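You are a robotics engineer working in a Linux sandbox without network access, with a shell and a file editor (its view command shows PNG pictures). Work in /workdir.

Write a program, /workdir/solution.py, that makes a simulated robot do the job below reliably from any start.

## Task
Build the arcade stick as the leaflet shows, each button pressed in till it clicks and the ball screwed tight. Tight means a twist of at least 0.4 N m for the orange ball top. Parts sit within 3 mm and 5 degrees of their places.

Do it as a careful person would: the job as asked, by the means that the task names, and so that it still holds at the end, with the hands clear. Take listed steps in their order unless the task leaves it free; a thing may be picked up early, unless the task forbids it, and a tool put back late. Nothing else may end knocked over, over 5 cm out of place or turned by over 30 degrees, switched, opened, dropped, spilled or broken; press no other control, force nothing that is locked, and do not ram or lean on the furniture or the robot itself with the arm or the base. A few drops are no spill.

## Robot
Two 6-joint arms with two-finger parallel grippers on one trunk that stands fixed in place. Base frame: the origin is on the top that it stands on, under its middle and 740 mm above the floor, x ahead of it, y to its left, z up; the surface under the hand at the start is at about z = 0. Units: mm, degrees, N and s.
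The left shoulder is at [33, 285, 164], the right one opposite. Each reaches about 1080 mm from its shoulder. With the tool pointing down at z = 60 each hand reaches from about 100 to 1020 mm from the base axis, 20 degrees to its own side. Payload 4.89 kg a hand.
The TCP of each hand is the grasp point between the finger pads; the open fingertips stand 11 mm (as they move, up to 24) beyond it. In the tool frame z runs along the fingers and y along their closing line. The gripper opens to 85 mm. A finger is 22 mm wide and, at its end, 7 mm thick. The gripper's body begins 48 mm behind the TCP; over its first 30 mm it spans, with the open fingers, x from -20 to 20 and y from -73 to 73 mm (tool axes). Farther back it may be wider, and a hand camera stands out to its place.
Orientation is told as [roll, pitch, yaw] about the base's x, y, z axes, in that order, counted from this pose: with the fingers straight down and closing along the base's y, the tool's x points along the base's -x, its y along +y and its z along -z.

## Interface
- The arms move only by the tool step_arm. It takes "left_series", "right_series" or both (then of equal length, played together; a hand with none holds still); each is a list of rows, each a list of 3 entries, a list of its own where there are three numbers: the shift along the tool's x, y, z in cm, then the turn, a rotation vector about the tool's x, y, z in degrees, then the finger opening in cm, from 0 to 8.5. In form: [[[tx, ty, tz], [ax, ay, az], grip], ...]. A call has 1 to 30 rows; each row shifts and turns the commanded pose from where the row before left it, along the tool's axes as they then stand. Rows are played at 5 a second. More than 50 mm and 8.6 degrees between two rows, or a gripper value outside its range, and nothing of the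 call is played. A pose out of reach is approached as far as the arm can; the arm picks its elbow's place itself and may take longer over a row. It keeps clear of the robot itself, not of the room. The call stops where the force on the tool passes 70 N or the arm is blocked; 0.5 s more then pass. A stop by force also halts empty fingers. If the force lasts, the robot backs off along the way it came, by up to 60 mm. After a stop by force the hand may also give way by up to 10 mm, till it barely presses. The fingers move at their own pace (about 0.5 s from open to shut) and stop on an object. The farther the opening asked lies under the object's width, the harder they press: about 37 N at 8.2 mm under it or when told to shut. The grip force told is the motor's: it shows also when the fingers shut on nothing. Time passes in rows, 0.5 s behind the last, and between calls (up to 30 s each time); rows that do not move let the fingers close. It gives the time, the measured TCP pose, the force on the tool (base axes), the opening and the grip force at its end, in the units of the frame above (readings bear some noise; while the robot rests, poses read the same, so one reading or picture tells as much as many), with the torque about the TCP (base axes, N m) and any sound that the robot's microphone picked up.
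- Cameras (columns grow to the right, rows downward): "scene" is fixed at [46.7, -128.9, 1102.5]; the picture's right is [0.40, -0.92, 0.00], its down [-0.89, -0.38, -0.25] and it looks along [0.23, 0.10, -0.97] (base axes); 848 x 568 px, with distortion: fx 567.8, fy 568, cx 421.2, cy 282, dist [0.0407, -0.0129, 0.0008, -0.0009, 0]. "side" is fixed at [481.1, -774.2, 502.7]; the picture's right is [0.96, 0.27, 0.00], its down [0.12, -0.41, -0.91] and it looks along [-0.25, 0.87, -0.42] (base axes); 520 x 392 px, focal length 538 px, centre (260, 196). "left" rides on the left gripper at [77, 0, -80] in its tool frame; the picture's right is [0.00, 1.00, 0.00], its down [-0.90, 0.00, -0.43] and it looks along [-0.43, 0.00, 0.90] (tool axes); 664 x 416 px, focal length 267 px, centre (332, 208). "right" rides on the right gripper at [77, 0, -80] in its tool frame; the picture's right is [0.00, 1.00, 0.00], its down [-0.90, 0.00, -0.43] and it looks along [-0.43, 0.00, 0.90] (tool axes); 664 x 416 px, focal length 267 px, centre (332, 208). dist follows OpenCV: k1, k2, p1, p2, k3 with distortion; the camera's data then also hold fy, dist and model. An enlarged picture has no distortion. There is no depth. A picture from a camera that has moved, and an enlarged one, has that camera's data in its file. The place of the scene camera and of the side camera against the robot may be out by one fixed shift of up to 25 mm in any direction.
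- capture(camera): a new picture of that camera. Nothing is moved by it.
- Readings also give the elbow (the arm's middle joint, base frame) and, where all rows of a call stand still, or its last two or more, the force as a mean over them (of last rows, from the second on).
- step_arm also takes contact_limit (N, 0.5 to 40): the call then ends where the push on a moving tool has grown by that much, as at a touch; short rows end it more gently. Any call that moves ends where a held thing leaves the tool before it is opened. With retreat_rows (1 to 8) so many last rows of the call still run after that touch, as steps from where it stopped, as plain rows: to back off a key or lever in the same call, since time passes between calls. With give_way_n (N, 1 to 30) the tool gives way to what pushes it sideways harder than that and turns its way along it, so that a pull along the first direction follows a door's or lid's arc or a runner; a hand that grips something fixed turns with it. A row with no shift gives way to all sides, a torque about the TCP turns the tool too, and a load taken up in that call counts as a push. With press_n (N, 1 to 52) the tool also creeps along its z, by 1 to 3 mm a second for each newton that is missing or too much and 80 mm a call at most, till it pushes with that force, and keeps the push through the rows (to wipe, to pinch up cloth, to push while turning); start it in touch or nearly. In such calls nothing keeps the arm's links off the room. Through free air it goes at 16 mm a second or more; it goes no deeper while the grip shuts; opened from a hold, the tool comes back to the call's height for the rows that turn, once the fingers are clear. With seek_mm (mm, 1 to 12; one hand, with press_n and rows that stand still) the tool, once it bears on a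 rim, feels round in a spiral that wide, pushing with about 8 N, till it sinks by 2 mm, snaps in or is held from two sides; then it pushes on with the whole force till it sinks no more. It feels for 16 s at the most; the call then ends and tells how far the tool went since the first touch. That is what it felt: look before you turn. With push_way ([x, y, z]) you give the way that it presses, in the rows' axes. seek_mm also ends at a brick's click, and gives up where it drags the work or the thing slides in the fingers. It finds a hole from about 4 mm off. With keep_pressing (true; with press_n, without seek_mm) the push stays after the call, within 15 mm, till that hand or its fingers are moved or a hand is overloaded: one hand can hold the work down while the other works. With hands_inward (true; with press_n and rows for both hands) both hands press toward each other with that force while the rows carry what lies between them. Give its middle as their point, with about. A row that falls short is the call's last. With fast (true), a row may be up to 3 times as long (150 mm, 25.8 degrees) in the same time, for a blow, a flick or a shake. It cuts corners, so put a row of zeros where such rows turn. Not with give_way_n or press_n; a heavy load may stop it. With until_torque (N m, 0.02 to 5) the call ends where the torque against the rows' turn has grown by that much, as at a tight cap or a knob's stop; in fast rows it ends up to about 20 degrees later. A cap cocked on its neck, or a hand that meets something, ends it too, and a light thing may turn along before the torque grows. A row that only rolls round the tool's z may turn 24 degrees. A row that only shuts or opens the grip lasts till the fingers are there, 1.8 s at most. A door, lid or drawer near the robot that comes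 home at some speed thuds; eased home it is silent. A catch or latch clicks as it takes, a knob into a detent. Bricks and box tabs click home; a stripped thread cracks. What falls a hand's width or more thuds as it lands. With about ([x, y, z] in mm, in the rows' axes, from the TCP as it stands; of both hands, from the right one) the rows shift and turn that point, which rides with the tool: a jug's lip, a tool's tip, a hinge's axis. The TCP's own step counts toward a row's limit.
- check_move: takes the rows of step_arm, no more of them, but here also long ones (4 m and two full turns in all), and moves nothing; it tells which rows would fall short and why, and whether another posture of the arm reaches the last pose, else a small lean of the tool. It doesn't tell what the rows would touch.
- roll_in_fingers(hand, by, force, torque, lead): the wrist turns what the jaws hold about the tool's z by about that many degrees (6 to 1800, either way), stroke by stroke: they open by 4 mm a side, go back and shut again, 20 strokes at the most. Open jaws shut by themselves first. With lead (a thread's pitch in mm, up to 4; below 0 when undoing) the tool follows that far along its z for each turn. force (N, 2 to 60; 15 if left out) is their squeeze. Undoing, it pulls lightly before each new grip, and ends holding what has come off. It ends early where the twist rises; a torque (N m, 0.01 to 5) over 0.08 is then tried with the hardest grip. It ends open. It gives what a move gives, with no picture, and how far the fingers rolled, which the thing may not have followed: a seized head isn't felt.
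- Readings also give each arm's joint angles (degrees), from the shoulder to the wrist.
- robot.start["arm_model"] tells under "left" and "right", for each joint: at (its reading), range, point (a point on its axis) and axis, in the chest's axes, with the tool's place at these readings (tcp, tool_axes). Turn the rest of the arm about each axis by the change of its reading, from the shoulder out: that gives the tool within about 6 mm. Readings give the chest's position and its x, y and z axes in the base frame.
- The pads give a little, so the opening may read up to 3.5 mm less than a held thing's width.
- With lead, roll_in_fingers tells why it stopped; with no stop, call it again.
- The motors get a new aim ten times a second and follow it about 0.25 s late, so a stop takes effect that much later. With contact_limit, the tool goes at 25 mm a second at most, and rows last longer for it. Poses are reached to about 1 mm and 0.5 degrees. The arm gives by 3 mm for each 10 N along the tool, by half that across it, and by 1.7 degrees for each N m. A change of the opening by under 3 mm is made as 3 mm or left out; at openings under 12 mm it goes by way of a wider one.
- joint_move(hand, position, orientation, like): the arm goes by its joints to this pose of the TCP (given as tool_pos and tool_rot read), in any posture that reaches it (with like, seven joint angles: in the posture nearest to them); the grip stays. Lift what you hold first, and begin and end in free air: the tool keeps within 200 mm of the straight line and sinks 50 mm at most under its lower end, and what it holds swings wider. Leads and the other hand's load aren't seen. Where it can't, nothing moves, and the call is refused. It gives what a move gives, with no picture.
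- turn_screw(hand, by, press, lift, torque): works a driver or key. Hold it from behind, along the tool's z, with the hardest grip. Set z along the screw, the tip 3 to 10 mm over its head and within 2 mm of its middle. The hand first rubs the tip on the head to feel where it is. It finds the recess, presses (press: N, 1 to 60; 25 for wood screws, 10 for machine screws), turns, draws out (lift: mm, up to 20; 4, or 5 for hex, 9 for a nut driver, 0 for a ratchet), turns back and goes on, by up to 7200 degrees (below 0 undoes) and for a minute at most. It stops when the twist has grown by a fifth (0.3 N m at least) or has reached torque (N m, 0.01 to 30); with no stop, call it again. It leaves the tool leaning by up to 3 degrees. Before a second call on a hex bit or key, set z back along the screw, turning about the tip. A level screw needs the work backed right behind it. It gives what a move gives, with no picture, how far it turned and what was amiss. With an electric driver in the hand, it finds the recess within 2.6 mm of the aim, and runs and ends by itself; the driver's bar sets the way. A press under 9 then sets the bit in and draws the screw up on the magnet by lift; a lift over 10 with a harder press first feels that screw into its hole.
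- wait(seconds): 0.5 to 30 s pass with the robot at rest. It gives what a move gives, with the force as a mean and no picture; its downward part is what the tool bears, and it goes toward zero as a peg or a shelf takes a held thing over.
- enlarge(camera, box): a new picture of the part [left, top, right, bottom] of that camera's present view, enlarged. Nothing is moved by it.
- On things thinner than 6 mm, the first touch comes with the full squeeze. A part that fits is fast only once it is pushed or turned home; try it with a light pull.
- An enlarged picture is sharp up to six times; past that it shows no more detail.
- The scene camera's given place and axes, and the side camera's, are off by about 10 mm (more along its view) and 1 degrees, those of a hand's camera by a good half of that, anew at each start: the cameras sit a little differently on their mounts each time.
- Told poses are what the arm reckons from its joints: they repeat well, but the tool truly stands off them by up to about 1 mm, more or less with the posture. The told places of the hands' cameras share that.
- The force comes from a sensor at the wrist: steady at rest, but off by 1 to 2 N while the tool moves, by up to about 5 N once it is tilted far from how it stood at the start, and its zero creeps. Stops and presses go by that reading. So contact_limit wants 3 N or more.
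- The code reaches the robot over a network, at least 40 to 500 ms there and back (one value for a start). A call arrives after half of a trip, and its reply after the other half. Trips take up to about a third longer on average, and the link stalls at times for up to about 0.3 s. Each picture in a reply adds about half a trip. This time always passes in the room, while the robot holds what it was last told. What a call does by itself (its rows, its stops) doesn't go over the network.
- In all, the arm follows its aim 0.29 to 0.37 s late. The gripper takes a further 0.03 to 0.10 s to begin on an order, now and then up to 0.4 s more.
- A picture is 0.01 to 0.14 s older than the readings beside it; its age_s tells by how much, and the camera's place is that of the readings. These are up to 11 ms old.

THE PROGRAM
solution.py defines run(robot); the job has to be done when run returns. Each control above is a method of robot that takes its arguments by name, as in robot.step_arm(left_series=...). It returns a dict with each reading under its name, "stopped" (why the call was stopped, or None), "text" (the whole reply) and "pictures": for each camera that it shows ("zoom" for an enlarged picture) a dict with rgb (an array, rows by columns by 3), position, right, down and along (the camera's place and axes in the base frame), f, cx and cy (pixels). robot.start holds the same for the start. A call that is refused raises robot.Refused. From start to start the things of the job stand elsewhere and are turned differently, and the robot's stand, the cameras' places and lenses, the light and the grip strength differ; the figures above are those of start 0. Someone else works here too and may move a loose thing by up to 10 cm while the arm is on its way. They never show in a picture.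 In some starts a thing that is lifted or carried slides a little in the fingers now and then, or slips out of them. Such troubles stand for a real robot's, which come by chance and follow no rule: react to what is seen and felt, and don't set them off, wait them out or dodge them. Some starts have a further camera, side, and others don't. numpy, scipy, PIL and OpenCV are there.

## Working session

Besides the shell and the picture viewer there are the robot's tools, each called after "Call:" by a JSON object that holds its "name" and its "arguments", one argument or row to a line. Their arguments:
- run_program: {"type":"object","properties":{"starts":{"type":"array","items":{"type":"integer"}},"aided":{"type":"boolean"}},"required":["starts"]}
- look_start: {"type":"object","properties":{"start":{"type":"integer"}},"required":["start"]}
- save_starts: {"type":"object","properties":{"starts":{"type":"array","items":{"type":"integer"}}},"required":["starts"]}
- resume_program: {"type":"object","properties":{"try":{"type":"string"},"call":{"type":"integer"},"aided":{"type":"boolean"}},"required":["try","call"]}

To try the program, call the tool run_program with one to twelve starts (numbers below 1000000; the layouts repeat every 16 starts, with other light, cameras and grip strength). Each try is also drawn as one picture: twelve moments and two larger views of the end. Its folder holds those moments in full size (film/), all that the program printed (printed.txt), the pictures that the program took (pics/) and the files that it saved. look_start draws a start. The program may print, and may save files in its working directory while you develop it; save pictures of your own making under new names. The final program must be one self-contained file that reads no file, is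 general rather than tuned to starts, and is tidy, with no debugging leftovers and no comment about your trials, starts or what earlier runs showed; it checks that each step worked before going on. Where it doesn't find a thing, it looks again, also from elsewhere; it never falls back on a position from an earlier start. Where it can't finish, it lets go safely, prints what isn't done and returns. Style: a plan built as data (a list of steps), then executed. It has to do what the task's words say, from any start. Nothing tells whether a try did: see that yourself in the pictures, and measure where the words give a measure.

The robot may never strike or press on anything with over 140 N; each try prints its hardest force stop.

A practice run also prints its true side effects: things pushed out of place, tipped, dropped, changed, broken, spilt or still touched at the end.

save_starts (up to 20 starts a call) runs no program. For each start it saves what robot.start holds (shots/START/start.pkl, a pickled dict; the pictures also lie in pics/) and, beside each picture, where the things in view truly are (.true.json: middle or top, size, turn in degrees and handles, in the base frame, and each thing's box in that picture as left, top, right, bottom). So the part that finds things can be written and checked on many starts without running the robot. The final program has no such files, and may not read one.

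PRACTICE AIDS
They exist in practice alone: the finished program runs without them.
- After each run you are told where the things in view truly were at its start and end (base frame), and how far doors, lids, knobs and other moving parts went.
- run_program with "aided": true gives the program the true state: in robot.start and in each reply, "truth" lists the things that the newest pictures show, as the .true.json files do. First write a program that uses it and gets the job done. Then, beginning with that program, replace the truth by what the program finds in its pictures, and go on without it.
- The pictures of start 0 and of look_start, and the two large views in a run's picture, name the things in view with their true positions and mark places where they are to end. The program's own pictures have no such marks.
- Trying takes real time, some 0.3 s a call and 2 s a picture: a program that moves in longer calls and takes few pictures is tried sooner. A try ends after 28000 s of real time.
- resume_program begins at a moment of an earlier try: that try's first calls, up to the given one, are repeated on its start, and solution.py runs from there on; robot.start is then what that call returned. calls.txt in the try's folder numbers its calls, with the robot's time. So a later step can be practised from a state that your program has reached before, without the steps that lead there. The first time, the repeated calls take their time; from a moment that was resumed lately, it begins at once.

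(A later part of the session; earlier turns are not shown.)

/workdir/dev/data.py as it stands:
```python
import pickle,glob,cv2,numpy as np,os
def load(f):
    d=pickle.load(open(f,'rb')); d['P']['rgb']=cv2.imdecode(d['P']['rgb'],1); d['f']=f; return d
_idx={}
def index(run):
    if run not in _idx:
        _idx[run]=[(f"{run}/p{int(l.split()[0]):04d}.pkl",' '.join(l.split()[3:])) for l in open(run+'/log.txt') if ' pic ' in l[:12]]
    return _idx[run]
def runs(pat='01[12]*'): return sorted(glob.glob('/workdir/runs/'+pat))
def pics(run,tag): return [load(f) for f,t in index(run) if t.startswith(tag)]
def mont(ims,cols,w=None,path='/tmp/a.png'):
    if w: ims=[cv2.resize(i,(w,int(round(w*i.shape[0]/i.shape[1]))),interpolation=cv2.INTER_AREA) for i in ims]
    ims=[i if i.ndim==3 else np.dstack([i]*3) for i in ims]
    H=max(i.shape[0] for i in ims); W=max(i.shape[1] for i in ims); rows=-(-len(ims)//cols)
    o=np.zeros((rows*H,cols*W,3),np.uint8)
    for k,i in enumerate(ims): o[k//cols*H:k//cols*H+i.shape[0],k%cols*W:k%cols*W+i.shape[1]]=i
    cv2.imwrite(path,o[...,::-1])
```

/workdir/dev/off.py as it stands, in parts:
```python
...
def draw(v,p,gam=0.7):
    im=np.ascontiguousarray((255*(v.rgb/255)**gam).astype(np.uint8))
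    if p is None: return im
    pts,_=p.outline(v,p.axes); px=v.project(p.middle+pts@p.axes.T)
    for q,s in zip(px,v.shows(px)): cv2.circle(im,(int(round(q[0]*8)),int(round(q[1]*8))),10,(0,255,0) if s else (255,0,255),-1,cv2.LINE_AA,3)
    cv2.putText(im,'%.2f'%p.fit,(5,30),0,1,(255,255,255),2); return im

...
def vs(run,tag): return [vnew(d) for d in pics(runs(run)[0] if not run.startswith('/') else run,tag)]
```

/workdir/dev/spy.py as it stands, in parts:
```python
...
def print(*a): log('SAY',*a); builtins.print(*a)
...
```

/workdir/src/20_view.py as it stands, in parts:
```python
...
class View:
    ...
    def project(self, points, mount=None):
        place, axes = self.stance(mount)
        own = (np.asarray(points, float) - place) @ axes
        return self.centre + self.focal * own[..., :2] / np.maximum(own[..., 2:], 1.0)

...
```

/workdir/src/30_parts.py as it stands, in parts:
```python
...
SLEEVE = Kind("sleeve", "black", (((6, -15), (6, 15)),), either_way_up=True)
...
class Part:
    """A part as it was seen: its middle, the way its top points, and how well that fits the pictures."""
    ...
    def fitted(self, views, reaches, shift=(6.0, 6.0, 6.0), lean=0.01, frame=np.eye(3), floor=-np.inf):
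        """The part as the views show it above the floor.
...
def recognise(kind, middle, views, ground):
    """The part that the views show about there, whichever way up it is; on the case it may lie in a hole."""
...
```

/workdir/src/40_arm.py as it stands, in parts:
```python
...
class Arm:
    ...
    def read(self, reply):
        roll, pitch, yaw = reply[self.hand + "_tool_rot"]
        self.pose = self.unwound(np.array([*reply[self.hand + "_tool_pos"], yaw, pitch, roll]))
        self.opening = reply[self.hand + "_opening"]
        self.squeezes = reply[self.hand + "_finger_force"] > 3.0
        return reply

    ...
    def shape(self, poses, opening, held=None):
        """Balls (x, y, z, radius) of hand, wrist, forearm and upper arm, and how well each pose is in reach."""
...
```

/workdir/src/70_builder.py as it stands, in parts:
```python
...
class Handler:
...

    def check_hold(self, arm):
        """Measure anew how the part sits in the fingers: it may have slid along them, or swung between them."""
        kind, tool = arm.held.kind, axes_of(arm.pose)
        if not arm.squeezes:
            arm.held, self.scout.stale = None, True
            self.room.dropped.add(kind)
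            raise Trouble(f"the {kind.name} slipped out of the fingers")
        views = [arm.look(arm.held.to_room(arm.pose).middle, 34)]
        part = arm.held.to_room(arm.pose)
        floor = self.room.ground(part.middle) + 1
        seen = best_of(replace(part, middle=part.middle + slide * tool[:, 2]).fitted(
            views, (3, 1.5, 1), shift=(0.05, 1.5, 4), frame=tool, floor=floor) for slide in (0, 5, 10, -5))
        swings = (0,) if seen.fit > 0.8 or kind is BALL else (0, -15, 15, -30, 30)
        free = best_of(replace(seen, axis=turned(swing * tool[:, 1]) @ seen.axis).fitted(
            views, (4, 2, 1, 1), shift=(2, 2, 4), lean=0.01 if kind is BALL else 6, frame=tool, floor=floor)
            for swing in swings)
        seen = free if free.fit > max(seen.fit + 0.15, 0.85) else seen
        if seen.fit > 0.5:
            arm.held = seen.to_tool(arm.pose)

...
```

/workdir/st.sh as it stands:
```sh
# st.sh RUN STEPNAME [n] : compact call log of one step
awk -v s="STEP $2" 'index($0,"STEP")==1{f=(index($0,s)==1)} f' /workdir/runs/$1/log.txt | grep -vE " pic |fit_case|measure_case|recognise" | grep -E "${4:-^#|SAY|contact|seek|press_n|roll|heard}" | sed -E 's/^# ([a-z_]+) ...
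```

```bash
cd /workdir && for d in runs/042_* runs/039_* runs/034_*; do echo -n "$(basename $d): "; awk 'index($0,"STEP")==1{f=(index($0,"STEP sleeve")==1)} f' $d/log.txt | grep -E "inspect|pick" | sed -E 's/^# ([a-z_]+) .*-> (None )?/\1 /; s/ t [0-9.]+//' | head -2 | cut -c1-90 | tr '\n' ' '; echo; done; ls runs/042_start127 runs/042_start127/pics | head -20
```

```text
042_start124:   395 pic r inspectW sleeve   396 pic r inspectZ sleeve 
042_start125:   400 pic r inspectW sleeve   401 pic r inspectZ sleeve 
042_start126:   372 pic r inspectW sleeve   373 pic r inspectZ sleeve 
042_start127:   358 pic r inspectW sleeve   359 pic r inspectZ sleeve 
042_start128:   331 pic r inspectW sleeve   332 pic r inspectZ sleeve 
042_start129:   365 pic r inspectW sleeve   366 pic r inspectZ sleeve 
042_start130:   340 pic r inspectW sleeve   341 pic r inspectZ sleeve 
042_start131:   402 pic r inspectW sleeve   403 pic r inspectZ sleeve 
042_start137:   419 pic r inspectW sleeve   420 pic r inspectZ sleeve 
042_start138:   397 pic r inspectW sleeve   398 pic r inspectZ sleeve 
042_start140:   357 pic r inspectW sleeve   358 pic r inspectZ sleeve 
042_start143:   366 pic r inspectW sleeve   367 pic r inspectZ sleeve 
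039_start112:   363 pic r inspectW sleeve   364 pic r inspectZ sleeve 
039_start113:   384 pic r inspectW sleeve   385 pic r inspectZ sleeve 
039_start114:   371 pic r inspectW sleeve   372 pic r inspectZ sleeve 
039_start115:   406 pic r inspectW sleeve   407 pic r inspectZ sleeve 
039_start116:   332 pic r inspectW sleeve   333 pic r inspectZ sleeve 
039_start117:   404 pic r inspectW sleeve   405 pic r inspectZ sleeve 
039_start118:   365 pic r inspectW sleeve   366 pic r inspectZ sleeve 
039_start119:   333 pic r inspectW sleeve   334 pic r inspectZ sleeve 
039_start120:   357 pic r inspectW sleeve   358 pic r inspectZ sleeve 
039_start121:   439 pic r inspectW sleeve   440 pic r inspectZ sleeve 
039_start122:   400 pic r inspectW sleeve   401 pic r inspectZ sleeve 
039_start123:   398 pic r inspectW sleeve   399 pic r inspectZ sleeve 
034_start100:   346 pic r inspectW sleeve   347 pic r inspectZ sleeve 
034_start101:   404 pic r inspectW sleeve   405 pic r inspectZ sleeve 
034_start102:   359 pic r inspectW sleeve   360 pic r inspectZ sleeve 
034_start103:   386 pic r inspectW sleeve   387 pic r inspectZ sleeve 
034_start104:   368 pic r inspectW sleeve   369 pic r inspectZ sleeve 
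034_start105:   389 pic r inspectW sleeve   390 pic r inspectZ sleeve 
034_start106:   441 pic r inspectW sleeve   442 pic r inspectZ sleeve 
034_start107:   362 pic r inspectW sleeve   363 pic r inspectZ sleeve 
034_start108: 
034_start109:   368 pic r inspectW sleeve   369 pic r inspectZ sleeve 
034_start110:   437 pic r inspectW sleeve   438 pic r inspectZ sleeve 
034_start111:   336 pic r inspectW sleeve   337 pic r inspectZ sleeve 
runs/042_start127:
calls.txt
film
film.png
log.txt
p0007.pkl
p0010.pkl
p0013.pkl
p0016.pkl
p0019.pkl
p0022.pkl
p0025.pkl
p0028.pkl
p0031.pkl
p0034.pkl
p0037.pkl
p0038.pkl
p0041.pkl
p0042.pkl
p0047.pkl
```

```bash
cd /workdir && for d in runs/042_* runs/039_* runs/034_*; do b=$(basename $d); echo -n "$b: "; ./st.sh $b sleeve 200 | grep -E "^(inspect|pick|check_hold) " | head -4 | sed -E 's/<sleeve //; s/<(right|left)[^>]*>//; s/ +/ /g; s/check_hold/ch/' | tr '\n' ' ' | cut -c1-200; echo; done; cat dev/off.py | head -60
```

```text
042_start124: inspect [429.4 183.1 15.2] ax[ 0 0 100] fit1.00>  pick [ 0.4 0. 21.8] ax[ 0 0 -100] fit1.00> ch [ 0.4 -0.3 22.1] ax[ 0 0 -100] fit1.00> ch [ 0.4 -0.3 22. ] ax[ 0 0 -100] fit1.00> 

042_start125: inspect [128.7 170. 14.7] ax[ 0 0 100] fit1.00>  pick [-0.6 0. 20.7] ax[ 0 0 -100] fit0.99> ch [-0.6 0.2 20.9] ax[ 0 0 -100] fit1.00> ch [-0.6 0.2 20.9] ax[ 0 0 -100] fit1.00> 

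042_start126: inspect [443. 57. 15.2] ax[ 0 0 100] fit1.00>  pick [ 0.2 0. 21.2] ax[ -1 1 -100] fit1.00> ch [ 0.2 -0. 21. ] ax[ -1 1 -100] fit1.00> ch [ 0.2 -0. 21. ] ax[ -1 1 -100] fit1.00> 

042_start127: inspect [ 97. 201.4 12.9] ax[ -3 3 100] fit0.80>  pick [-0.5 0. 21.4] ax[ 3 3 -100] fit0.82> ch [-0.5 0.2 23.6] ax[ 3 3 -100] fit0.93> ch [-0.5 0.2 23.8] ax[ 3 3 -100] fit0.93> 

042_start128: inspect [426.9 174. 13.1] ax[ -2 2 100] fit0.76>  pick [ 1.1 0. 21.5] ax[ 1 1 -100] fit0.71> ch [ 1.1 -0.1 18.6] ax[ 1 1 -100] fit1.00> ch [ 1.1 -0. 18.6] ax[ 1 1 -100] fit1.00> 

042_start129: inspect [177.9 -97.4 12.6] ax[ -2 3 100] fit0.80>  pick [ 0.3 0. 21.8] ax[ 3 3 -100] fit0.93> ch [ 0.3 0.2 23.3] ax[ 3 3 -100] fit0.85> ch [ 0.5 0.1 21.7] ax[ -5 0 -100] fit1.00> 

042_start130: inspect [428.4 69.3 15.1] ax[ 0 0 100] fit1.00>  pick [ 0.4 0. 21.4] ax[ 0 -1 -100] fit1.00> ch [ 0.4 -0.2 21.5] ax[ 0 -1 -100] fit1.00> ch [ 0.4 -0.2 21.5] ax[ 0 -1 -100] fit1.00> 

042_start131: inspect [440.8 183.5 14.3] ax[ 0 0 100] fit0.84>  pick [ 0.7 0. 22. ] ax[ 0 -1 -100] fit1.00> ch [ 0.7 -0.2 20.7] ax[ 0 -1 -100] fit1.00> ch [ 0.7 -0.3 20.7] ax[ 0 -1 -100] fit1.00> 

042_start137: inspect [176.5 191.2 15.4] ax[ 0 0 100] fit1.00>  pick [ 0.1 0. 20.9] ax[ 0 0 -100] fit1.00> ch [ 0.1 0.2 21.4] ax[ 0 0 -100] fit1.00> ch [ 0.1 0.2 21.4] ax[ 0 0 -100] fit1.00> 

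042_start138: inspect [151.6 93.6 13.2] ax[ -3 4 100] fit0.73>  pick [ 0. 0. 20.8] ax[ 3 4 -100] fit0.73> ch [ 0.1 -0.4 20.8] ax[ -4 0 -100] fit1.00> ch [ 0.1 -0.4 20.8] ax[ -4 0 -100] fit1.00> 

042_start140: inspect [429. 183.9 15.4] ax[ 0 0 100] fit1.00>  pick [-0.4 0. 21.6] ax[ 1 0 -100] fit1.00> ch [-0.4 -0.4 21.6] ax[ 1 0 -100] fit1.00> ch [-0.4 -0.3 21.6] ax[ 1 0 -100] fit1.00> 

042_start143: inspect [ 97.9 201. 13.1] ax[ -2 3 100] fit0.78>  pick [ 0.7 0. 20.5] ax[ 1 3 -100] fit0.86> ch [ 0.7 0.4 22. ] ax[ 1 3 -100] fit0.88> ch [ 0.8 0.1 20.6] ax[ -6 0 -100] fit1.00> 

039_start112: inspect [426.5 173.5 14.8] ax[ 0 0 100] fit1.00>  pick [ 0.3 0. 20.6] ax[ 0 0 -100] fit1.00> ch [ 0.3 -0.1 20.5] ax[ 0 0 -100] fit1.00> ch [ 0.3 -0.2 20.4] ax[ 0 0 -100] fit1.00> 

039_start113: inspect [178.2 -97.9 15.4] ax[ 0 0 100] fit1.00>  pick [-0.4 0. 21.4] ax[ 1 0 -100] fit0.98> ch [-0.4 -0.2 21.5] ax[ 1 0 -100] fit1.00> ch [-0.4 -0.2 21.5] ax[ 1 0 -100] fit1.00> 

039_start114: inspect [428.9 69.1 14.9] ax[ 0 0 100] fit1.00>  pick [ 1.1 0. 20.8] ax[ 0 0 -100] fit1.00> ch [ 1.1 -0.1 20.5] ax[ 0 0 -100] fit1.00> ch [ 1.1 -0.1 20.3] ax[ 0 0 -100] fit1.00> 

039_start115: inspect [440.4 183.5 15.2] ax[ 0 0 100] fit1.00>  pick [ 0.7 0. 21.7] ax[ 0 0 -100] fit1.00> ch [ 0.7 0.3 21.8] ax[ 0 0 -100] fit1.00> ch [ 0.7 0.3 21.8] ax[ 0 0 -100] fit1.00> 

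039_start116: inspect [413.8 164.2 15. ] ax[ 0 0 100] fit1.00>  pick [-0.6 0. 21.6] ax[ 0 0 -100] fit1.00> ch [-0.6 0. 21.4] ax[ 0 0 -100] fit1.00> ch [-0.6 0.1 21.4] ax[ 0 0 -100] fit1.00> 

039_start117: inspect [433. 277.7 14.6] ax[ 0 0 100] fit1.00>  pick [-0.7 0. 21.7] ax[ 0 0 -100] fit1.00> ch [-0.7 -0.2 21.5] ax[ 0 0 -100] fit1.00> ch [-0.7 -0.2 21.5] ax[ 0 0 -100] fit1.00> 

039_start118: inspect [101.7 38.6 15.1] ax[ 0 0 100] fit0.91>  pick [ 0. 0. 20.7] ax[ 0 0 -100] fit1.00> ch [ 0. 0.1 21. ] ax[ 0 0 -100] fit1.00> ch [ 0. 0.2 21. ] ax[ 0 0 -100] fit1.00> 

039_start119: inspect [328.4 300.4 14.1] ax[ 0 0 100] fit1.00>  pick [-0. 0. 21.4] ax[ -1 0 -100] fit1.00> ch [-0. 0.1 20.9] ax[ -1 0 -100] fit1.00> ch [-0. 0. 20.9] ax[ -1 0 -100] fit1.00> 

039_start120: inspect [424.1 145.7 14.8] ax[ 0 0 100] fit0.91>  pick [-0.1 0. 20.7] ax[ 0 -1 -100] fit1.00> ch [-0.1 -0.3 20.6] ax[ 0 -1 -100] fit1.00> ch [-0.1 -0.3 20.6] ax[ 0 -1 -100] fit1.00> 

039_start121: inspect [176. 191.6 15.1] ax[ 0 0 100] fit0.99>  pick [-0.3 0. 21.5] ax[ 0 -1 -100] fit1.00> ch [-0.3 0. 21.9] ax[ 0 -1 -100] fit1.00> ch [-0.3 0. 21.9] ax[ 0 -1 -100] fit1.00> 

039_start122: inspect [151.7 94.1 15.5] ax[ 0 0 100] fit1.00>  pick [ 0.1 0. 21.2] ax[ 0 1 -100] fit1.00> ch [ 0.1 0.1 21.5] ax[ 0 1 -100] fit1.00> ch [ 0.1 0.1 21.4] ax[ 0 1 -100] fit1.00> 

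039_start123: inspect [202.1 165. 16. ] ax[ 0 0 100] fit0.99>  pick [-0.2 0. 21. ] ax[ 0 -1 -100] fit1.00> ch [-0.2 -0.3 21.4] ax[ 0 -1 -100] fit1.00> ch [-0.2 -0.3 21.4] ax[ 0 -1 -100] fit1.00> 

034_start100: inspect [412.7 165.6 15.3] ax[ 0 0 100] fit1.00>  pick [ 0.3 0. 20.6] ax[ 0 0 -100] fit1.00> ch [ 0.3 0.1 20.9] ax[ 0 0 -100] fit1.00> ch [ 0.3 0.1 20.9] ax[ 0 0 -100] fit1.00> 

034_start101: inspect [433.1 277.4 14.9] ax[ 0 0 100] fit1.00>  pick [ 0.3 0. 21.9] ax[ 0 -1 -100] fit1.00> ch [ 0.3 -0.1 21.3] ax[ 0 -1 -100] fit1.00> ch [ 0.3 -0.1 21.3] ax[ 0 -1 -100] fit1.00> 

034_start102: inspect [101.8 38.3 15.1] ax[ 0 0 100] fit1.00>  pick [ 0.1 0. 20.8] ax[ 0 -1 -100] fit0.99> ch [ 0.1 0.1 20.9] ax[ 0 -1 -100] fit1.00> ch [ 0.1 0.1 20.9] ax[ 0 -1 -100] fit0.97> 

034_start103: inspect  inspect [327.9 300.6 15.1] ax[ 0 0 100] fit1.00>  pick [-0.4 0. 20.5] ax[ 0 -1 -100] fit1.00> ch [-0.3 0.1 20.5] ax[ 0 -1 -100] fit1.00> 

034_start104: inspect [425.1 145.8 15. ] ax[ 0 0 100] fit1.00>  pick [ 0.4 0. 21. ] ax[ 0 1 -100] fit1.00> ch [ 0.4 0. 21.3] ax[ 0 1 -100] fit1.00> ch [ 0.4 0. 21.3] ax[ 0 1 -100] fit1.00> 

034_start105: inspect [176.1 191.6 15.2] ax[ 0 0 100] fit0.99>  pick [ 0.2 0. 20.8] ax[ 0 0 -100] fit1.00> ch [ 0.2 -0.2 21.3] ax[ 0 0 -100] fit1.00> ch [ 0.2 -0.2 21.3] ax[ 0 0 -100] fit1.00> 

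034_start106: inspect [151.6 94.8 14.5] ax[ 0 0 100] fit0.99>  pick [ 0.1 0. 21.1] ax[ 0 0 -100] fit0.99> ch [ 0.1 0. 20.6] ax[ 0 0 -100] fit1.00> ch [ 0.1 0. 20.6] ax[ 0 0 -100] fit1.00> 

034_start107: inspect [201.1 165.4 15.4] ax[ 0 0 100] fit1.00>  pick [-0.3 0. 21.5] ax[ 0 1 -100] fit1.00> ch [-0.3 -0. 21.4] ax[ 0 1 -100] fit0.96> ch [-0.3 -0.1 21.4] ax[ 0 1 -100] fit1.00> 

034_start108: 
034_start109: inspect [128.8 169.8 15.3] ax[ 0 0 100] fit1.00>  pick [-0.4 0. 21. ] ax[ 1 0 -100] fit1.00> ch [-0.4 0.2 20.9] ax[ 1 0 -100] fit1.00> ch [-0.3 0.2 20.9] ax[ 1 0 -100] fit1.00> 

034_start110: inspect [443.1 55.8 15.6] ax[ 0 0 100] fit1.00>  pick [ 0.5 0. 21.1] ax[ 1 0 -100] fit0.99> ch [ 0.5 -0.2 21.2] ax[ 1 0 -100] fit0.97> ch [ 0.5 -0.3 21.2] ax[ 1 0 -100] fit1.00> 

034_start111: inspect [ 98. 201.1 15.1] ax[ 0 0 100] fit1.00>  pick [ 0.4 0. 21.4] ax[ -1 0 -100] fit1.00> ch [ 0.4 -0.1 21. ] ax[ -1 0 -100] fit1.00> ch [ 0.4 -0.1 21. ] ax[ -1 0 -100] fit1.00> 

# offline access to the sources + recorded pictures
import sys,glob; sys.path.insert(0,'/workdir/dev')
from data import *
exec(''.join(open(f).read() for f in sorted(glob.glob('/workdir/src/[0-5]*.py'))))
np.set_printoptions(precision=2,suppress=True,linewidth=200)
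_ST=pickle.load(open('/workdir/shots/0/start.pkl','rb'))
class Run:
    def __init__(s,path): s.path=path; s.name=path.split('_start')[1]; s.cams={h:Camera(_ST['pictures'][h],np.array([*_ST[h+'_tool_pos'],*_ST[h+'_tool_rot'][::-1]])) for h in('left','right')}
    def view(s,d):
        v=View(d['P'],s.cams[d['hand']],np.array([*d['pos'],*d['rot'][::-1]]),d['opening']); v.d=d; v.truth=d['truth'] or []; return v
    def views(s,tag): return [s.view(d) for d in pics(s.path,tag)]
def truth(v,name): return [t for t in v.truth if name in t['name']]
PAL={'wood':(120,90,40),'plate':(0,200,200),'black':(60,0,90),'red':(255,0,0),'orange':(255,130,0),'yellow':(255,255,0),'blue':(0,0,255),'white':(255,255,255)}
def classes(v):
    o=np.full(v.rgb.shape,100,np.uint8)
    for c in ('black','wood','plate','red','orange','yellow','blue','white'): o[v.mask(c)]=PAL[c]
    o[~v.free]=(v.rgb[~v.free]*[0.5,1,0.5]+[0,30,0]).clip(0,255)
    return o
def calibrated(pat='01[12]*'):
    cal=pickle.load(open('/tmp/cal.pkl','rb')); R=[Run(r) for r in runs(pat)]
    for r in R:
        cams,c,L=cal[r.path]
        for k in cams: vars(r.cams[k]).update(cams[k])
        r.case=Placed(*c); r.leaflets=[Placed(*l) for l in L]
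    return R
KINDS={'red':RED,'yellow':YELLOW,'blue':BLUE,'white':WHITE,'sleeve':SLEEVE,'washer':WASHER,'ball':BALL}
def true_part(v,n):
    ts=truth(v,n)
    if not ts: return None
    t=min(ts,key=lambda t:np.linalg.norm(v.project(t['centre'])-(332,208)))
    if np.linalg.norm(v.project(t['centre'])-(332,208))>130: return None
    p=Part(KINDS[n],np.array(t['centre'],float)-(UP*1.0 if n=='ball' else 0)); p.ttilt=t["tilt"]; return p
def draw(v,p,gam=0.7):
    im=np.ascontiguousarray((255*(v.rgb/255)**gam).astype(np.uint8))
    if p is None: return im
    pts,_=p.outline(v,p.axes); px=v.project(p.middle+pts@p.axes.T)
    for q,s in zip(px,v.shows(px)): cv2.circle(im,(int(round(q[0]*8)),int(round(q[1]*8))),10,(0,255,0) if s else (255,0,255),-1,cv2.LINE_AA,3)
    cv2.putText(im,'%.2f'%p.fit,(5,30),0,1,(255,255,255),2); return im

def vnew(d):
    "view of a traced run, with the camera as it was then"
    c=Camera.__new__(Camera); c.shift=np.zeros(3); vars(c).update(d["cam"])
    v=View(d['P'],c,np.array([*d['pos'],*d['rot'][::-1]]),d['opening']); v.d=d; v.truth=d['truth'] or []; return v
def vs(run,tag): return [vnew(d) for d in pics(runs(run)[0] if not run.startswith('/') else run,tag)]
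```

```bash
cd /workdir && cat dev/data.py | head -30; cat > /tmp/sl.py <<'E'
exec(open('/workdir/dev/off.py').read())
from PIL import Image
rows=[]
for s,m in ((127,(97,201.4)),(128,(426.9,174)),(129,(177.9,-97.4)),(138,(151.6,93.6)),(143,(97.9,201))):
    V=[v for v in vs(f'042_start{s}','inspectZ') if 'sleeve' in str(v.d.get('tag','')) or True]
    V=[v for v in V if np.linalg.norm(v.project(np.array([*m,15.]))-np.array(v.free.shape[::-1])/2)<120][:2]
    p0=Part(SLEEVE,np.array([*m,15.])).fitted(V,(6,3,1.5,1))
    p=recognise(SLEEVE,np.array([*m,15.]),V,0)
    print(s,len(V),p0.middle,p0.fit,p.middle,p.axis,p.fit)
    rows.append(np.hstack([cv2.resize(draw(v,q),(332,208)) for q in (p0,p) for v in V]))
Image.fromarray(np.vstack(rows)).save('/tmp/sl.png')
E
python3 /tmp/sl.py
```

```text
import pickle,glob,cv2,numpy as np,os
def load(f):
    d=pickle.load(open(f,'rb')); d['P']['rgb']=cv2.imdecode(d['P']['rgb'],1); d['f']=f; return d
_idx={}
def index(run):
    if run not in _idx:
        _idx[run]=[(f"{run}/p{int(l.split()[0]):04d}.pkl",' '.join(l.split()[3:])) for l in open(run+'/log.txt') if ' pic ' in l[:12]]
    return _idx[run]
def runs(pat='01[12]*'): return sorted(glob.glob('/workdir/runs/'+pat))
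def pics(run,tag): return [load(f) for f,t in index(run) if t.startswith(tag)]
def mont(ims,cols,w=None,path='/tmp/a.png'):
    if w: ims=[cv2.resize(i,(w,int(round(w*i.shape[0]/i.shape[1]))),interpolation=cv2.INTER_AREA) for i in ims]
    ims=[i if i.ndim==3 else np.dstack([i]*3) for i in ims]
    H=max(i.shape[0] for i in ims); W=max(i.shape[1] for i in ims); rows=-(-len(ims)//cols)
    o=np.zeros((rows*H,cols*W,3),np.uint8)
    for k,i in enumerate(ims): o[k//cols*H:k//cols*H+i.shape[0],k%cols*W:k%cols*W+i.shape[1]]=i
    cv2.imwrite(path,o[...,::-1])
127 2 [ 97.11 201.32  11.84] 0.6369426751592356 [ 97.03 201.38  12.87] [-0.03  0.03  1.  ] 0.7908496732026143
128 2 [426.89 173.88  14.49] 0.83125 [426.89 173.88  14.49] [0. 0. 1.] 0.83125
129 2 [177.93 -97.48  11.7 ] 0.6496815286624203 [177.87 -97.42  12.66] [-0.02  0.03  1.  ] 0.7843137254901961
138 2 [151.66  93.62  12.25] 0.6163522012578616 [151.6   93.62  13.17] [-0.03  0.04  1.  ] 0.7207792207792207
143 2 [ 97.91 200.99  12.74] 0.6273291925465838 [ 97.86 201.04  13.14] [-0.02  0.03  1.  ] 0.7784810126582279
```

View /tmp/sl.png

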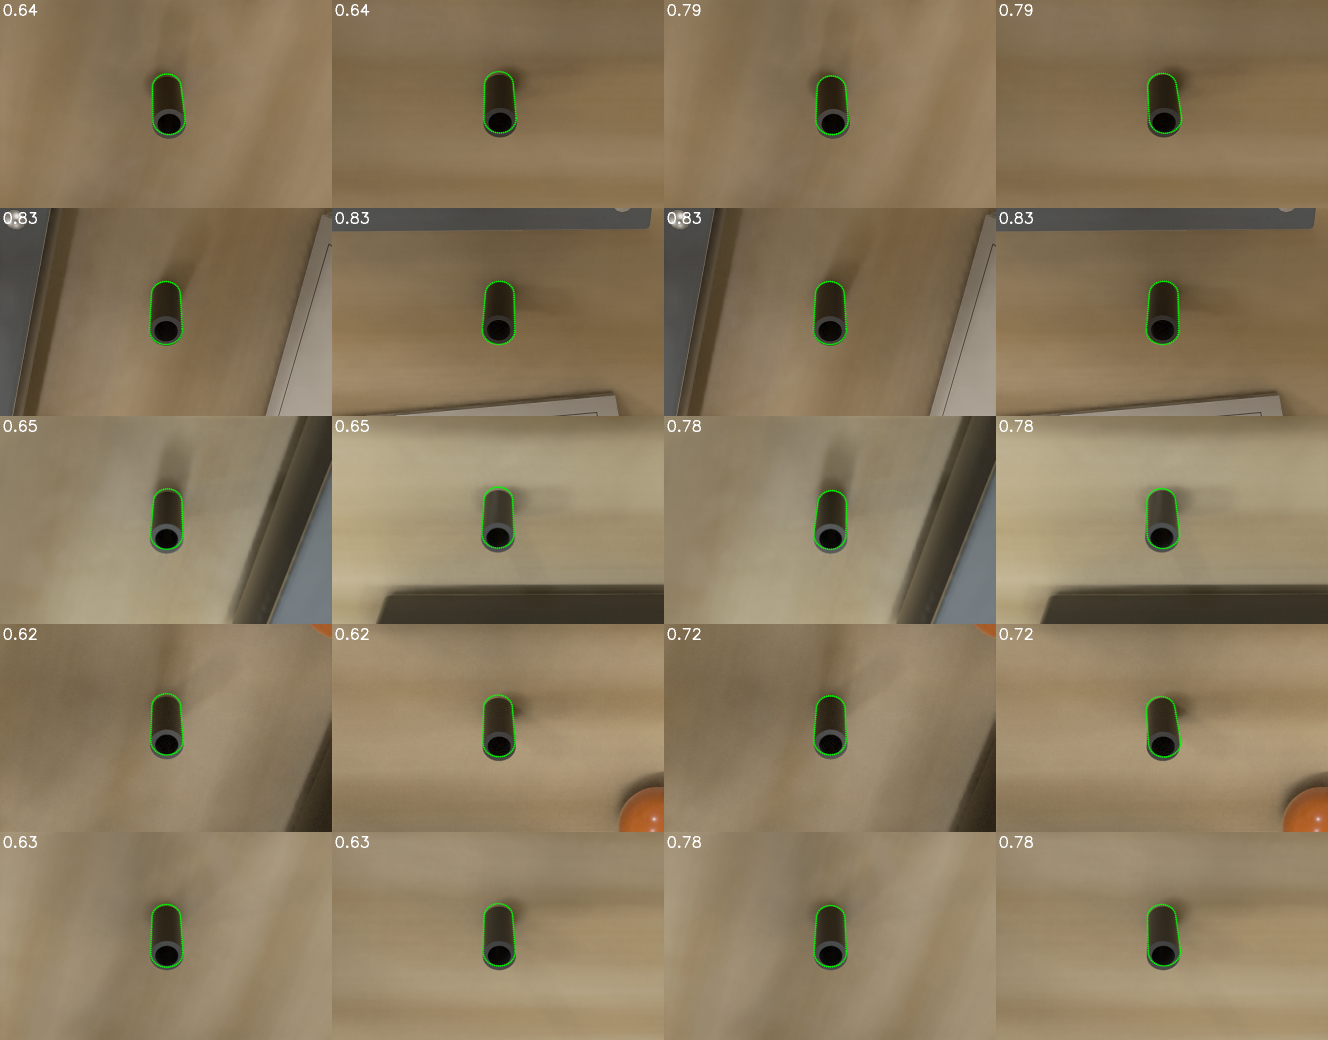

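```bash
cd /workdir && cat > /tmp/sl.py <<'E'
exec(open('/workdir/dev/off.py').read())
from PIL import Image
rows=[]
for s,m in ((127,(97,201.4)),(128,(426.9,174)),(129,(177.9,-97.4)),(138,(151.6,93.6)),(143,(97.9,201)),(131,(440.8,183.5)),(124,(429.4,183.1))):
    V=[v for v in vs(f'042_start{s}','inspectZ sleeve')]
    V=[v for v in V if np.linalg.norm(v.project(np.array([*m,15.]))-np.array(v.free.shape[::-1])/2)<120][:2]
    p0=Part(SLEEVE,np.array([*m,15.])).fitted(V,(6,3,1.5,1))
    print(s,p0.middle,'%.2f'%p0.fit)
    for reaches,sh in (((1.5,1),(2,2,0.5)),((1,1),(2,2,1)),((2,1,1),(6,6,0.01)),((1,),(6,6,6))):
        p=Part(SLEEVE,np.array([*p0.middle[:2],15.])).fitted(V,reaches,shift=sh)
        print('    ',reaches,sh,p.middle,'%.2f'%p.fit)
E
python3 /tmp/sl.py; sed -n '/^def fit_edges/,/^def [a-z]*_[a-z]*(/p' src/20_view.py | head -70; grep -n "CONTRASTS" -A8 src/20_view.py | head -30
```

```text
127 [ 97.11 201.32  11.84] 0.64
     (1.5, 1) (2, 2, 0.5) [ 97.07 201.35  15.16] 1.00
     (1, 1) (2, 2, 1) [ 97.06 201.35  15.19] 1.00
     (2, 1, 1) (6, 6, 0.01) [ 97.11 201.33  15.  ] 1.00
     (1,) (6, 6, 6) [ 97.07 201.35  15.2 ] 1.00
128 [426.89 173.88  14.49] 0.83
     (1.5, 1) (2, 2, 0.5) [426.84 173.85  14.91] 1.00
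     (1, 1) (2, 2, 1) [426.84 173.85  14.89] 1.00
     (2, 1, 1) (6, 6, 0.01) [426.82 173.86  15.  ] 1.00
     (1,) (6, 6, 6) [426.85 173.85  14.89] 1.00
129 [177.93 -97.48  11.7 ] 0.65
     (1.5, 1) (2, 2, 0.5) [177.91 -97.46  15.06] 1.00
     (1, 1) (2, 2, 1) [177.91 -97.46  15.07] 1.00
     (2, 1, 1) (6, 6, 0.01) [177.92 -97.47  15.  ] 1.00
     (1,) (6, 6, 6) [177.91 -97.46  15.07] 1.00
138 [151.66  93.62  12.25] 0.62
     (1.5, 1) (2, 2, 0.5) [151.62  93.63  15.41] 0.99
     (1, 1) (2, 2, 1) [151.61  93.64  15.48] 0.99
     (2, 1, 1) (6, 6, 0.01) [151.71  93.58  15.  ] 0.99
     (1,) (6, 6, 6) [151.6   93.64  15.5 ] 0.99
143 [ 97.91 200.99  12.74] 0.63
     (1.5, 1) (2, 2, 0.5) [ 97.92 201.06  15.2 ] 1.00
     (1, 1) (2, 2, 1) [ 97.92 201.07  15.24] 1.00
     (2, 1, 1) (6, 6, 0.01) [ 97.95 201.04  15.  ] 1.00
     (1,) (6, 6, 6) [ 97.92 201.07  15.24] 1.00
131 [440.82 183.51  14.27] 0.84
     (1.5, 1) (2, 2, 0.5) [440.85 183.43  14.79] 0.99
     (1, 1) (2, 2, 1) [440.86 183.43  14.81] 0.99
     (2, 1, 1) (6, 6, 0.01) [440.86 183.43  15.  ] 1.00
     (1,) (6, 6, 6) [440.86 183.45  14.91] 1.00
124 [429.41 183.07  15.17] 1.00
     (1.5, 1) (2, 2, 0.5) [429.41 183.08  15.14] 1.00
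     (1, 1) (2, 2, 1) [429.41 183.07  15.16] 1.00
     (2, 1, 1) (6, 6, 0.01) [429.44 183.11  15.  ] 1.00
     (1,) (6, 6, 6) [429.41 183.08  15.15] 1.00
def fit_edges(views, contour, place, start, loose, contrasts, reaches, near=0.45, play=0.0):
    """Fit a model to the edges in the views.

    contour(values, view) gives the model's points that show as an edge, with their normals in the picture;
    place(values, view, points) gives their pixels and the pixels to the millimetre. The values are held to
    their start within about loose. Gives the values, and the share of the contour that lies near an edge, once
    each view has been shifted by up to play (both in mm).
    """
    values = start = np.asarray(start, float)
    for reach in reaches:
        marks = []
        for view in views:
            points, normals = contour(values, view)
            if len(points) < 8:
                continue
            pixels, scale = place(values, view, points)
            seen = view.shows(pixels)
            if seen.sum() >= 8:
                offsets, clear = view.edges(pixels[seen], normals[seen], max(reach * scale, 2.5), contrasts)
                marks.append((view, points[seen], normals[seen], pixels[seen] + offsets[:, None] * normals[seen],
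                              max(scale, 2.0), clear > 0.03))
        if not marks:
            return start, 0.0

        def apart(trial):
            return np.concatenate([((place(trial, view, points)[0] - edge) * normals).sum(axis=1) / scale
                                   for view, points, normals, edge, scale, _ in marks])

        clear = np.concatenate([mark[-1] for mark in marks])
        for _ in range(3):
            now = apart(values)
            slopes = np.column_stack([apart(values + nudge) - now for nudge in 0.02 * np.eye(len(start))]) / 0.02
            trust = clear / (1 + (now / (0.25 * reach)) ** 2) / (0.5 * reach) ** 2
            values = values - np.linalg.solve(slopes.T @ (trust[:, None] * slopes) + np.diag(np.power(loose, -2.0)),
                                              slopes.T @ (trust * now) + (values - start) / np.square(loose))
    misses = np.split(apart(values), np.cumsum([len(mark[1]) for mark in marks])[:-1])
    for miss, (_, _, normals, *_) in zip(misses, marks):
        miss -= normals @ np.clip(np.linalg.pinv(normals) @ np.clip(miss, -1, 1), -play, play)
    return values, float(np.mean(clear & (np.abs(np.concatenate(misses)) < near)))


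139:CONTRASTS = {"red": ((-1, 0, 0),), "orange": ((-1, 0.3, 0), (0, 0, 0.5)), "yellow": ((0, 1, 0),),
140-             "blue": ((0.7, -0.7, 0),), "white": ((1.2, -1.2, 0), (-0.7, 0.7, -0.5)),
141-             "black": ((0.3, -0.3, 0.6), (-1.5, 1.0, 0.6))}
142-
143-
144-def fit_edges(views, contour, place, start, loose, contrasts, reaches, near=0.45, play=0.0):
145-    """Fit a model to the edges in the views.
146-
147-    contour(values, view) gives the model's points that show as an edge, with their normals in the picture;
```

```bash
cd /workdir && for s in 140 127 124; do echo $s; grep -oE "op [0-9.]+ [0-9.]+" runs/042_start$s/log.txt | awk '$3>8{k=int($2+0.5); n[k]++; f[k]+=$3} END{for(k in n) printf "%d:%.1f(%d) ",k,f[k]/n[k],n[k]; print ""}'; done; grep -l "slipped out" runs/0[34]*/log.txt | head -40; cat src/40_arm.py | sed -n 1,148p
```

```text
140
0:25.5(35) 13:23.4(7) 27:31.8(6) 32:28.0(12) 33:27.5(34) 34:21.2(6) 35:24.2(5) 38:21.0(11) 
127
0:27.2(35) 12:29.1(23) 27:37.0(6) 33:36.9(42) 35:29.7(6) 38:22.0(11) 
124
0:21.7(35) 12:20.6(7) 27:30.1(6) 33:28.7(37) 34:20.9(11) 38:18.0(11) 
runs/034_start102/log.txt
runs/034_start110/log.txt
runs/035_start108/log.txt
runs/035_start32/log.txt
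runs/035_start33/log.txt
runs/035_start34/log.txt
runs/035_start35/log.txt
runs/035_start41/log.txt
runs/036_start32/log.txt
runs/036_start33/log.txt
runs/036_start34/log.txt
runs/036_start35/log.txt
runs/036_start36/log.txt
runs/036_start41/log.txt
runs/037_start33/log.txt
runs/037_start36/log.txt
runs/037_start37/log.txt
runs/037_start38/log.txt
runs/037_start39/log.txt
runs/037_start40/log.txt
runs/037_start42/log.txt
runs/037_start43/log.txt
runs/037_start44/log.txt
runs/037_start57/log.txt
runs/039_start122/log.txt
runs/042_start140/log.txt
# ---------------------------------------------------------------- the arms

def tip_reach(opening):
    """How far the fingertips stand beyond the TCP."""
    return np.sqrt(57.15 ** 2 - (opening / 2 - 5.4) ** 2) - 32.9


def tip_height(pose, opening):
    """The height of the fingertips' lowest corner."""
    pitch = np.radians(pose[4])
    return pose[2] - tip_reach(opening) * np.cos(pitch) - FINGER_WIDTH / 2 * abs(np.sin(pitch))


def hand_balls(opening):
    """Balls (x, y, z, radius in the tool frame) that fill out the gripper and its camera."""
    tip, pad = tip_reach(opening), opening / 2
    finger = [(7.5, pad + 3.5, tip - 3.5, 4), (7.5, pad + 3.5, tip - 11, 4.5), (4, pad + 7, tip - 21, 8),
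              (4, pad + 8, tip - 33, 9), (11, pad + 8, tip - 46, 9), (6, pad + 24, tip - 51, 9),
              (4, pad / 2 + 42, -48, 12), (4, 58, -72, 14), (0, 22, -68, 21)]
    body = [(0, 0, -100, 40), (0, 0, -128, 41), (0, 0, -160, 43), (0, 0, -195, 46),
            (82, 0, -92, 28), (52, 0, -112, 15)]
    return np.array([(x * i, y * j, z, r) for x, y, z, r in finger for i in (1, -1) for j in (1, -1)] + body)


class Arm:
    """One arm: its readings, its shape in any pose, and its plain moves."""

    def __init__(self, robot, hand):
        self.robot, self.hand = robot, hand
        self.side = 1 if hand == "left" else -1
        model = robot.start["arm_model"][hand]
        joints = np.array(model["point"]) + robot.start["chest position"]
        self.base = joints[0]
        self.read(robot.start)
        self.asked_opening = min(self.opening, WIDE_OPEN)
        self.held, self.trail = None, deque(maxlen=3)
        self.camera = Camera(robot.start["pictures"][hand], self.pose)
        self.park = np.array([self.base[0] + 60, self.base[1] - self.side * 300, 690, -self.side * 10, 0, 0.0])

    def read(self, reply):
        roll, pitch, yaw = reply[self.hand + "_tool_rot"]
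        self.pose = self.unwound(np.array([*reply[self.hand + "_tool_pos"], yaw, pitch, roll]))
        self.opening = reply[self.hand + "_opening"]
        self.squeezes = reply[self.hand + "_finger_force"] > 3.0
        return reply

    def plane(self, wrist):
        """The angle of the vertical plane in which the arm folds to bring its wrist there."""
        way = wrist[..., :2] - self.base[:2]
        offset = np.arcsin(np.minimum(WRIST_OFFSET / np.linalg.norm(way, axis=-1), 1))
        return np.arctan2(way[..., 1], way[..., 0]) + self.side * offset

    def unwound(self, pose):
        """The same pose, with its yaw as the last joint can reach it."""
        ahead = np.degrees(self.plane(pose[:3] - TOOL_LENGTH * axes_of(pose)[:, 2]))
        return np.array([*pose[:3], ahead + wrap(pose[3] - ahead), *pose[4:]])

    def shape(self, poses, opening, held=None):
        """Balls (x, y, z, radius) of hand, wrist, forearm and upper arm, and how well each pose is in reach."""
        tool = axes_of(poses)
        wrist = poses[:, :3] - TOOL_LENGTH * tool[:, :, 2]
        plane = self.plane(wrist)
        ahead = np.stack([np.cos(plane), np.sin(plane), 0 * plane], axis=1)
        inward = self.side * np.cross(ahead, UP)
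        bend = self.side * np.cross(inward, tool[:, :, 2])
        knee = wrist - WRIST_LENGTH * unit(bend)
        span = knee - WRIST_OFFSET * inward - self.base
        out, rise = (span * ahead).sum(axis=1), span[:, 2]
        length = np.hypot(out, rise)
        lean = np.arctan2(out, rise) - np.arccos(
            np.clip((UPPER_ARM ** 2 + length ** 2 - FOREARM ** 2) / (2 * UPPER_ARM * length), -1, 1))
        upper = UPPER_ARM * (np.sin(lean)[:, None] * ahead + np.cos(lean)[:, None] * UP)
        twist = np.degrees(np.arctan2((tool[:, :, 1] * bend).sum(axis=1), -(tool[:, :, 0] * bend).sum(axis=1)))
        slack = np.min([length - 160, (UPPER_ARM + FOREARM - 5 - length) / 4, 173 - np.abs(twist),
                        205 - np.abs(poses[:, 3] - np.degrees(plane)), 100 * np.linalg.norm(bend, axis=1) - 40,
                        np.linalg.norm(wrist[:, :2] - self.base[:2], axis=1) - WRIST_OFFSET - 20], axis=0)

        def chain(a, b, radius, count):
            points = np.linspace(a, b, count, axis=1)
            return np.concatenate([points, np.full((*points.shape[:2], 1), radius)], axis=2)

        own = np.vstack([hand_balls(opening), *([(*held.middle, 19.0)] if held else [])])
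        hand = np.concatenate([poses[:, None, :3] + own[:, :3] @ tool.transpose(0, 2, 1),
                               np.tile(own[:, 3:], (len(poses), 1, 1))], axis=2)
        base, shoulder = np.tile(self.base, (len(poses), 1)), self.base + 145 * inward
        wrists = [chain(wrist, knee, 62, 2), chain(knee - 60 * inward, knee - 120 * inward, 60, 2)]
        forearm = chain(base + upper, base + span, 50, 9)
        trunk = [chain(base * [1, 1, 0], base, 75, 4), chain(base, shoulder, 68, 3),
                 chain(shoulder, shoulder + upper, 56, 8), chain(shoulder + upper, base + upper, 66, 3)]
        return hand, np.concatenate(wrists, axis=1), forearm, np.concatenate(trunk, axis=1), slack

    def rows(self, poses, opening):
        rows, last = [], self.pose
        for pose in poses:
            tool = axes_of(last)
            turn = Rotation.from_matrix(tool.T @ axes_of(pose)).as_rotvec(degrees=True)
            rows.append([(tool.T @ (pose[:3] - last[:3]) / 10).tolist(), turn.tolist(), opening / 10])
            last = pose
        return rows

    def play(self, rows, **options):
        reply = self.read(self.robot.step_arm(**{self.hand + "_series": rows}, **options))
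        return {**reply, "stopped": reply["stopped"] or "leant on" in reply["text"]}

    def can_reach(self, poses):
        """The robot's own word on whether it can follow these poses and keep clear of itself."""
        for mm, degrees in ((50, 25), (100, 45), (200, 90)):
            rows = self.rows(along([self.pose, *poses], mm, degrees), self.asked_opening)
            if len(rows) <= MAX_ROWS:
                break
        try:
            return "fall short" not in self.robot.check_move(**{self.hand + "_series": rows})["text"]
        except self.robot.Refused:
            return False

    def move(self, *poses, mm=35, **options):
        """Go through the poses in straight lines; the last reply tells whether something stopped it."""
        rows = self.rows(along([self.pose, *poses], mm, 8), self.asked_opening)
        for first in range(0, len(rows), MAX_ROWS):
            reply = self.play(rows[first:first + MAX_ROWS], **options)
            if reply["stopped"]:
                break
        return reply

    def hold_still(self, rows=1, **options):
        return self.play([[[0, 0, 0], [0, 0, 0], self.asked_opening / 10]] * rows, **options)

    def grip(self, opening, **options):
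        self.asked_opening = float(np.clip(opening, 0, WIDE_OPEN))
        return self.hold_still(**options)

    def roll(self, by, torque):
        """Turn what lies between the fingers down its thread; gives why that stopped early, if it did."""
        reply = self.read(self.robot.roll_in_fingers(hand=self.hand, by=by, force=15, torque=torque, lead=THREAD_LEAD))
        self.asked_opening = min(self.opening, WIDE_OPEN)
        return reply["stopped"]

    def look(self, point=None, span=40.0):
        """A picture of the hand's camera: the whole of it, or enlarged round a point."""
        if point is None:
            picture = self.robot.capture(camera=self.hand)["pictures"][self.hand]
        else:
            box = self.camera.box((point - self.pose[:3]) @ axes_of(self.pose), span)
            picture = self.robot.enlarge(camera=self.hand, box=box)["pictures"]["zoom"]
        self.pose = self.camera.locate(picture, self.pose)
        return View(picture, self.camera, self.pose, self.opening)
```

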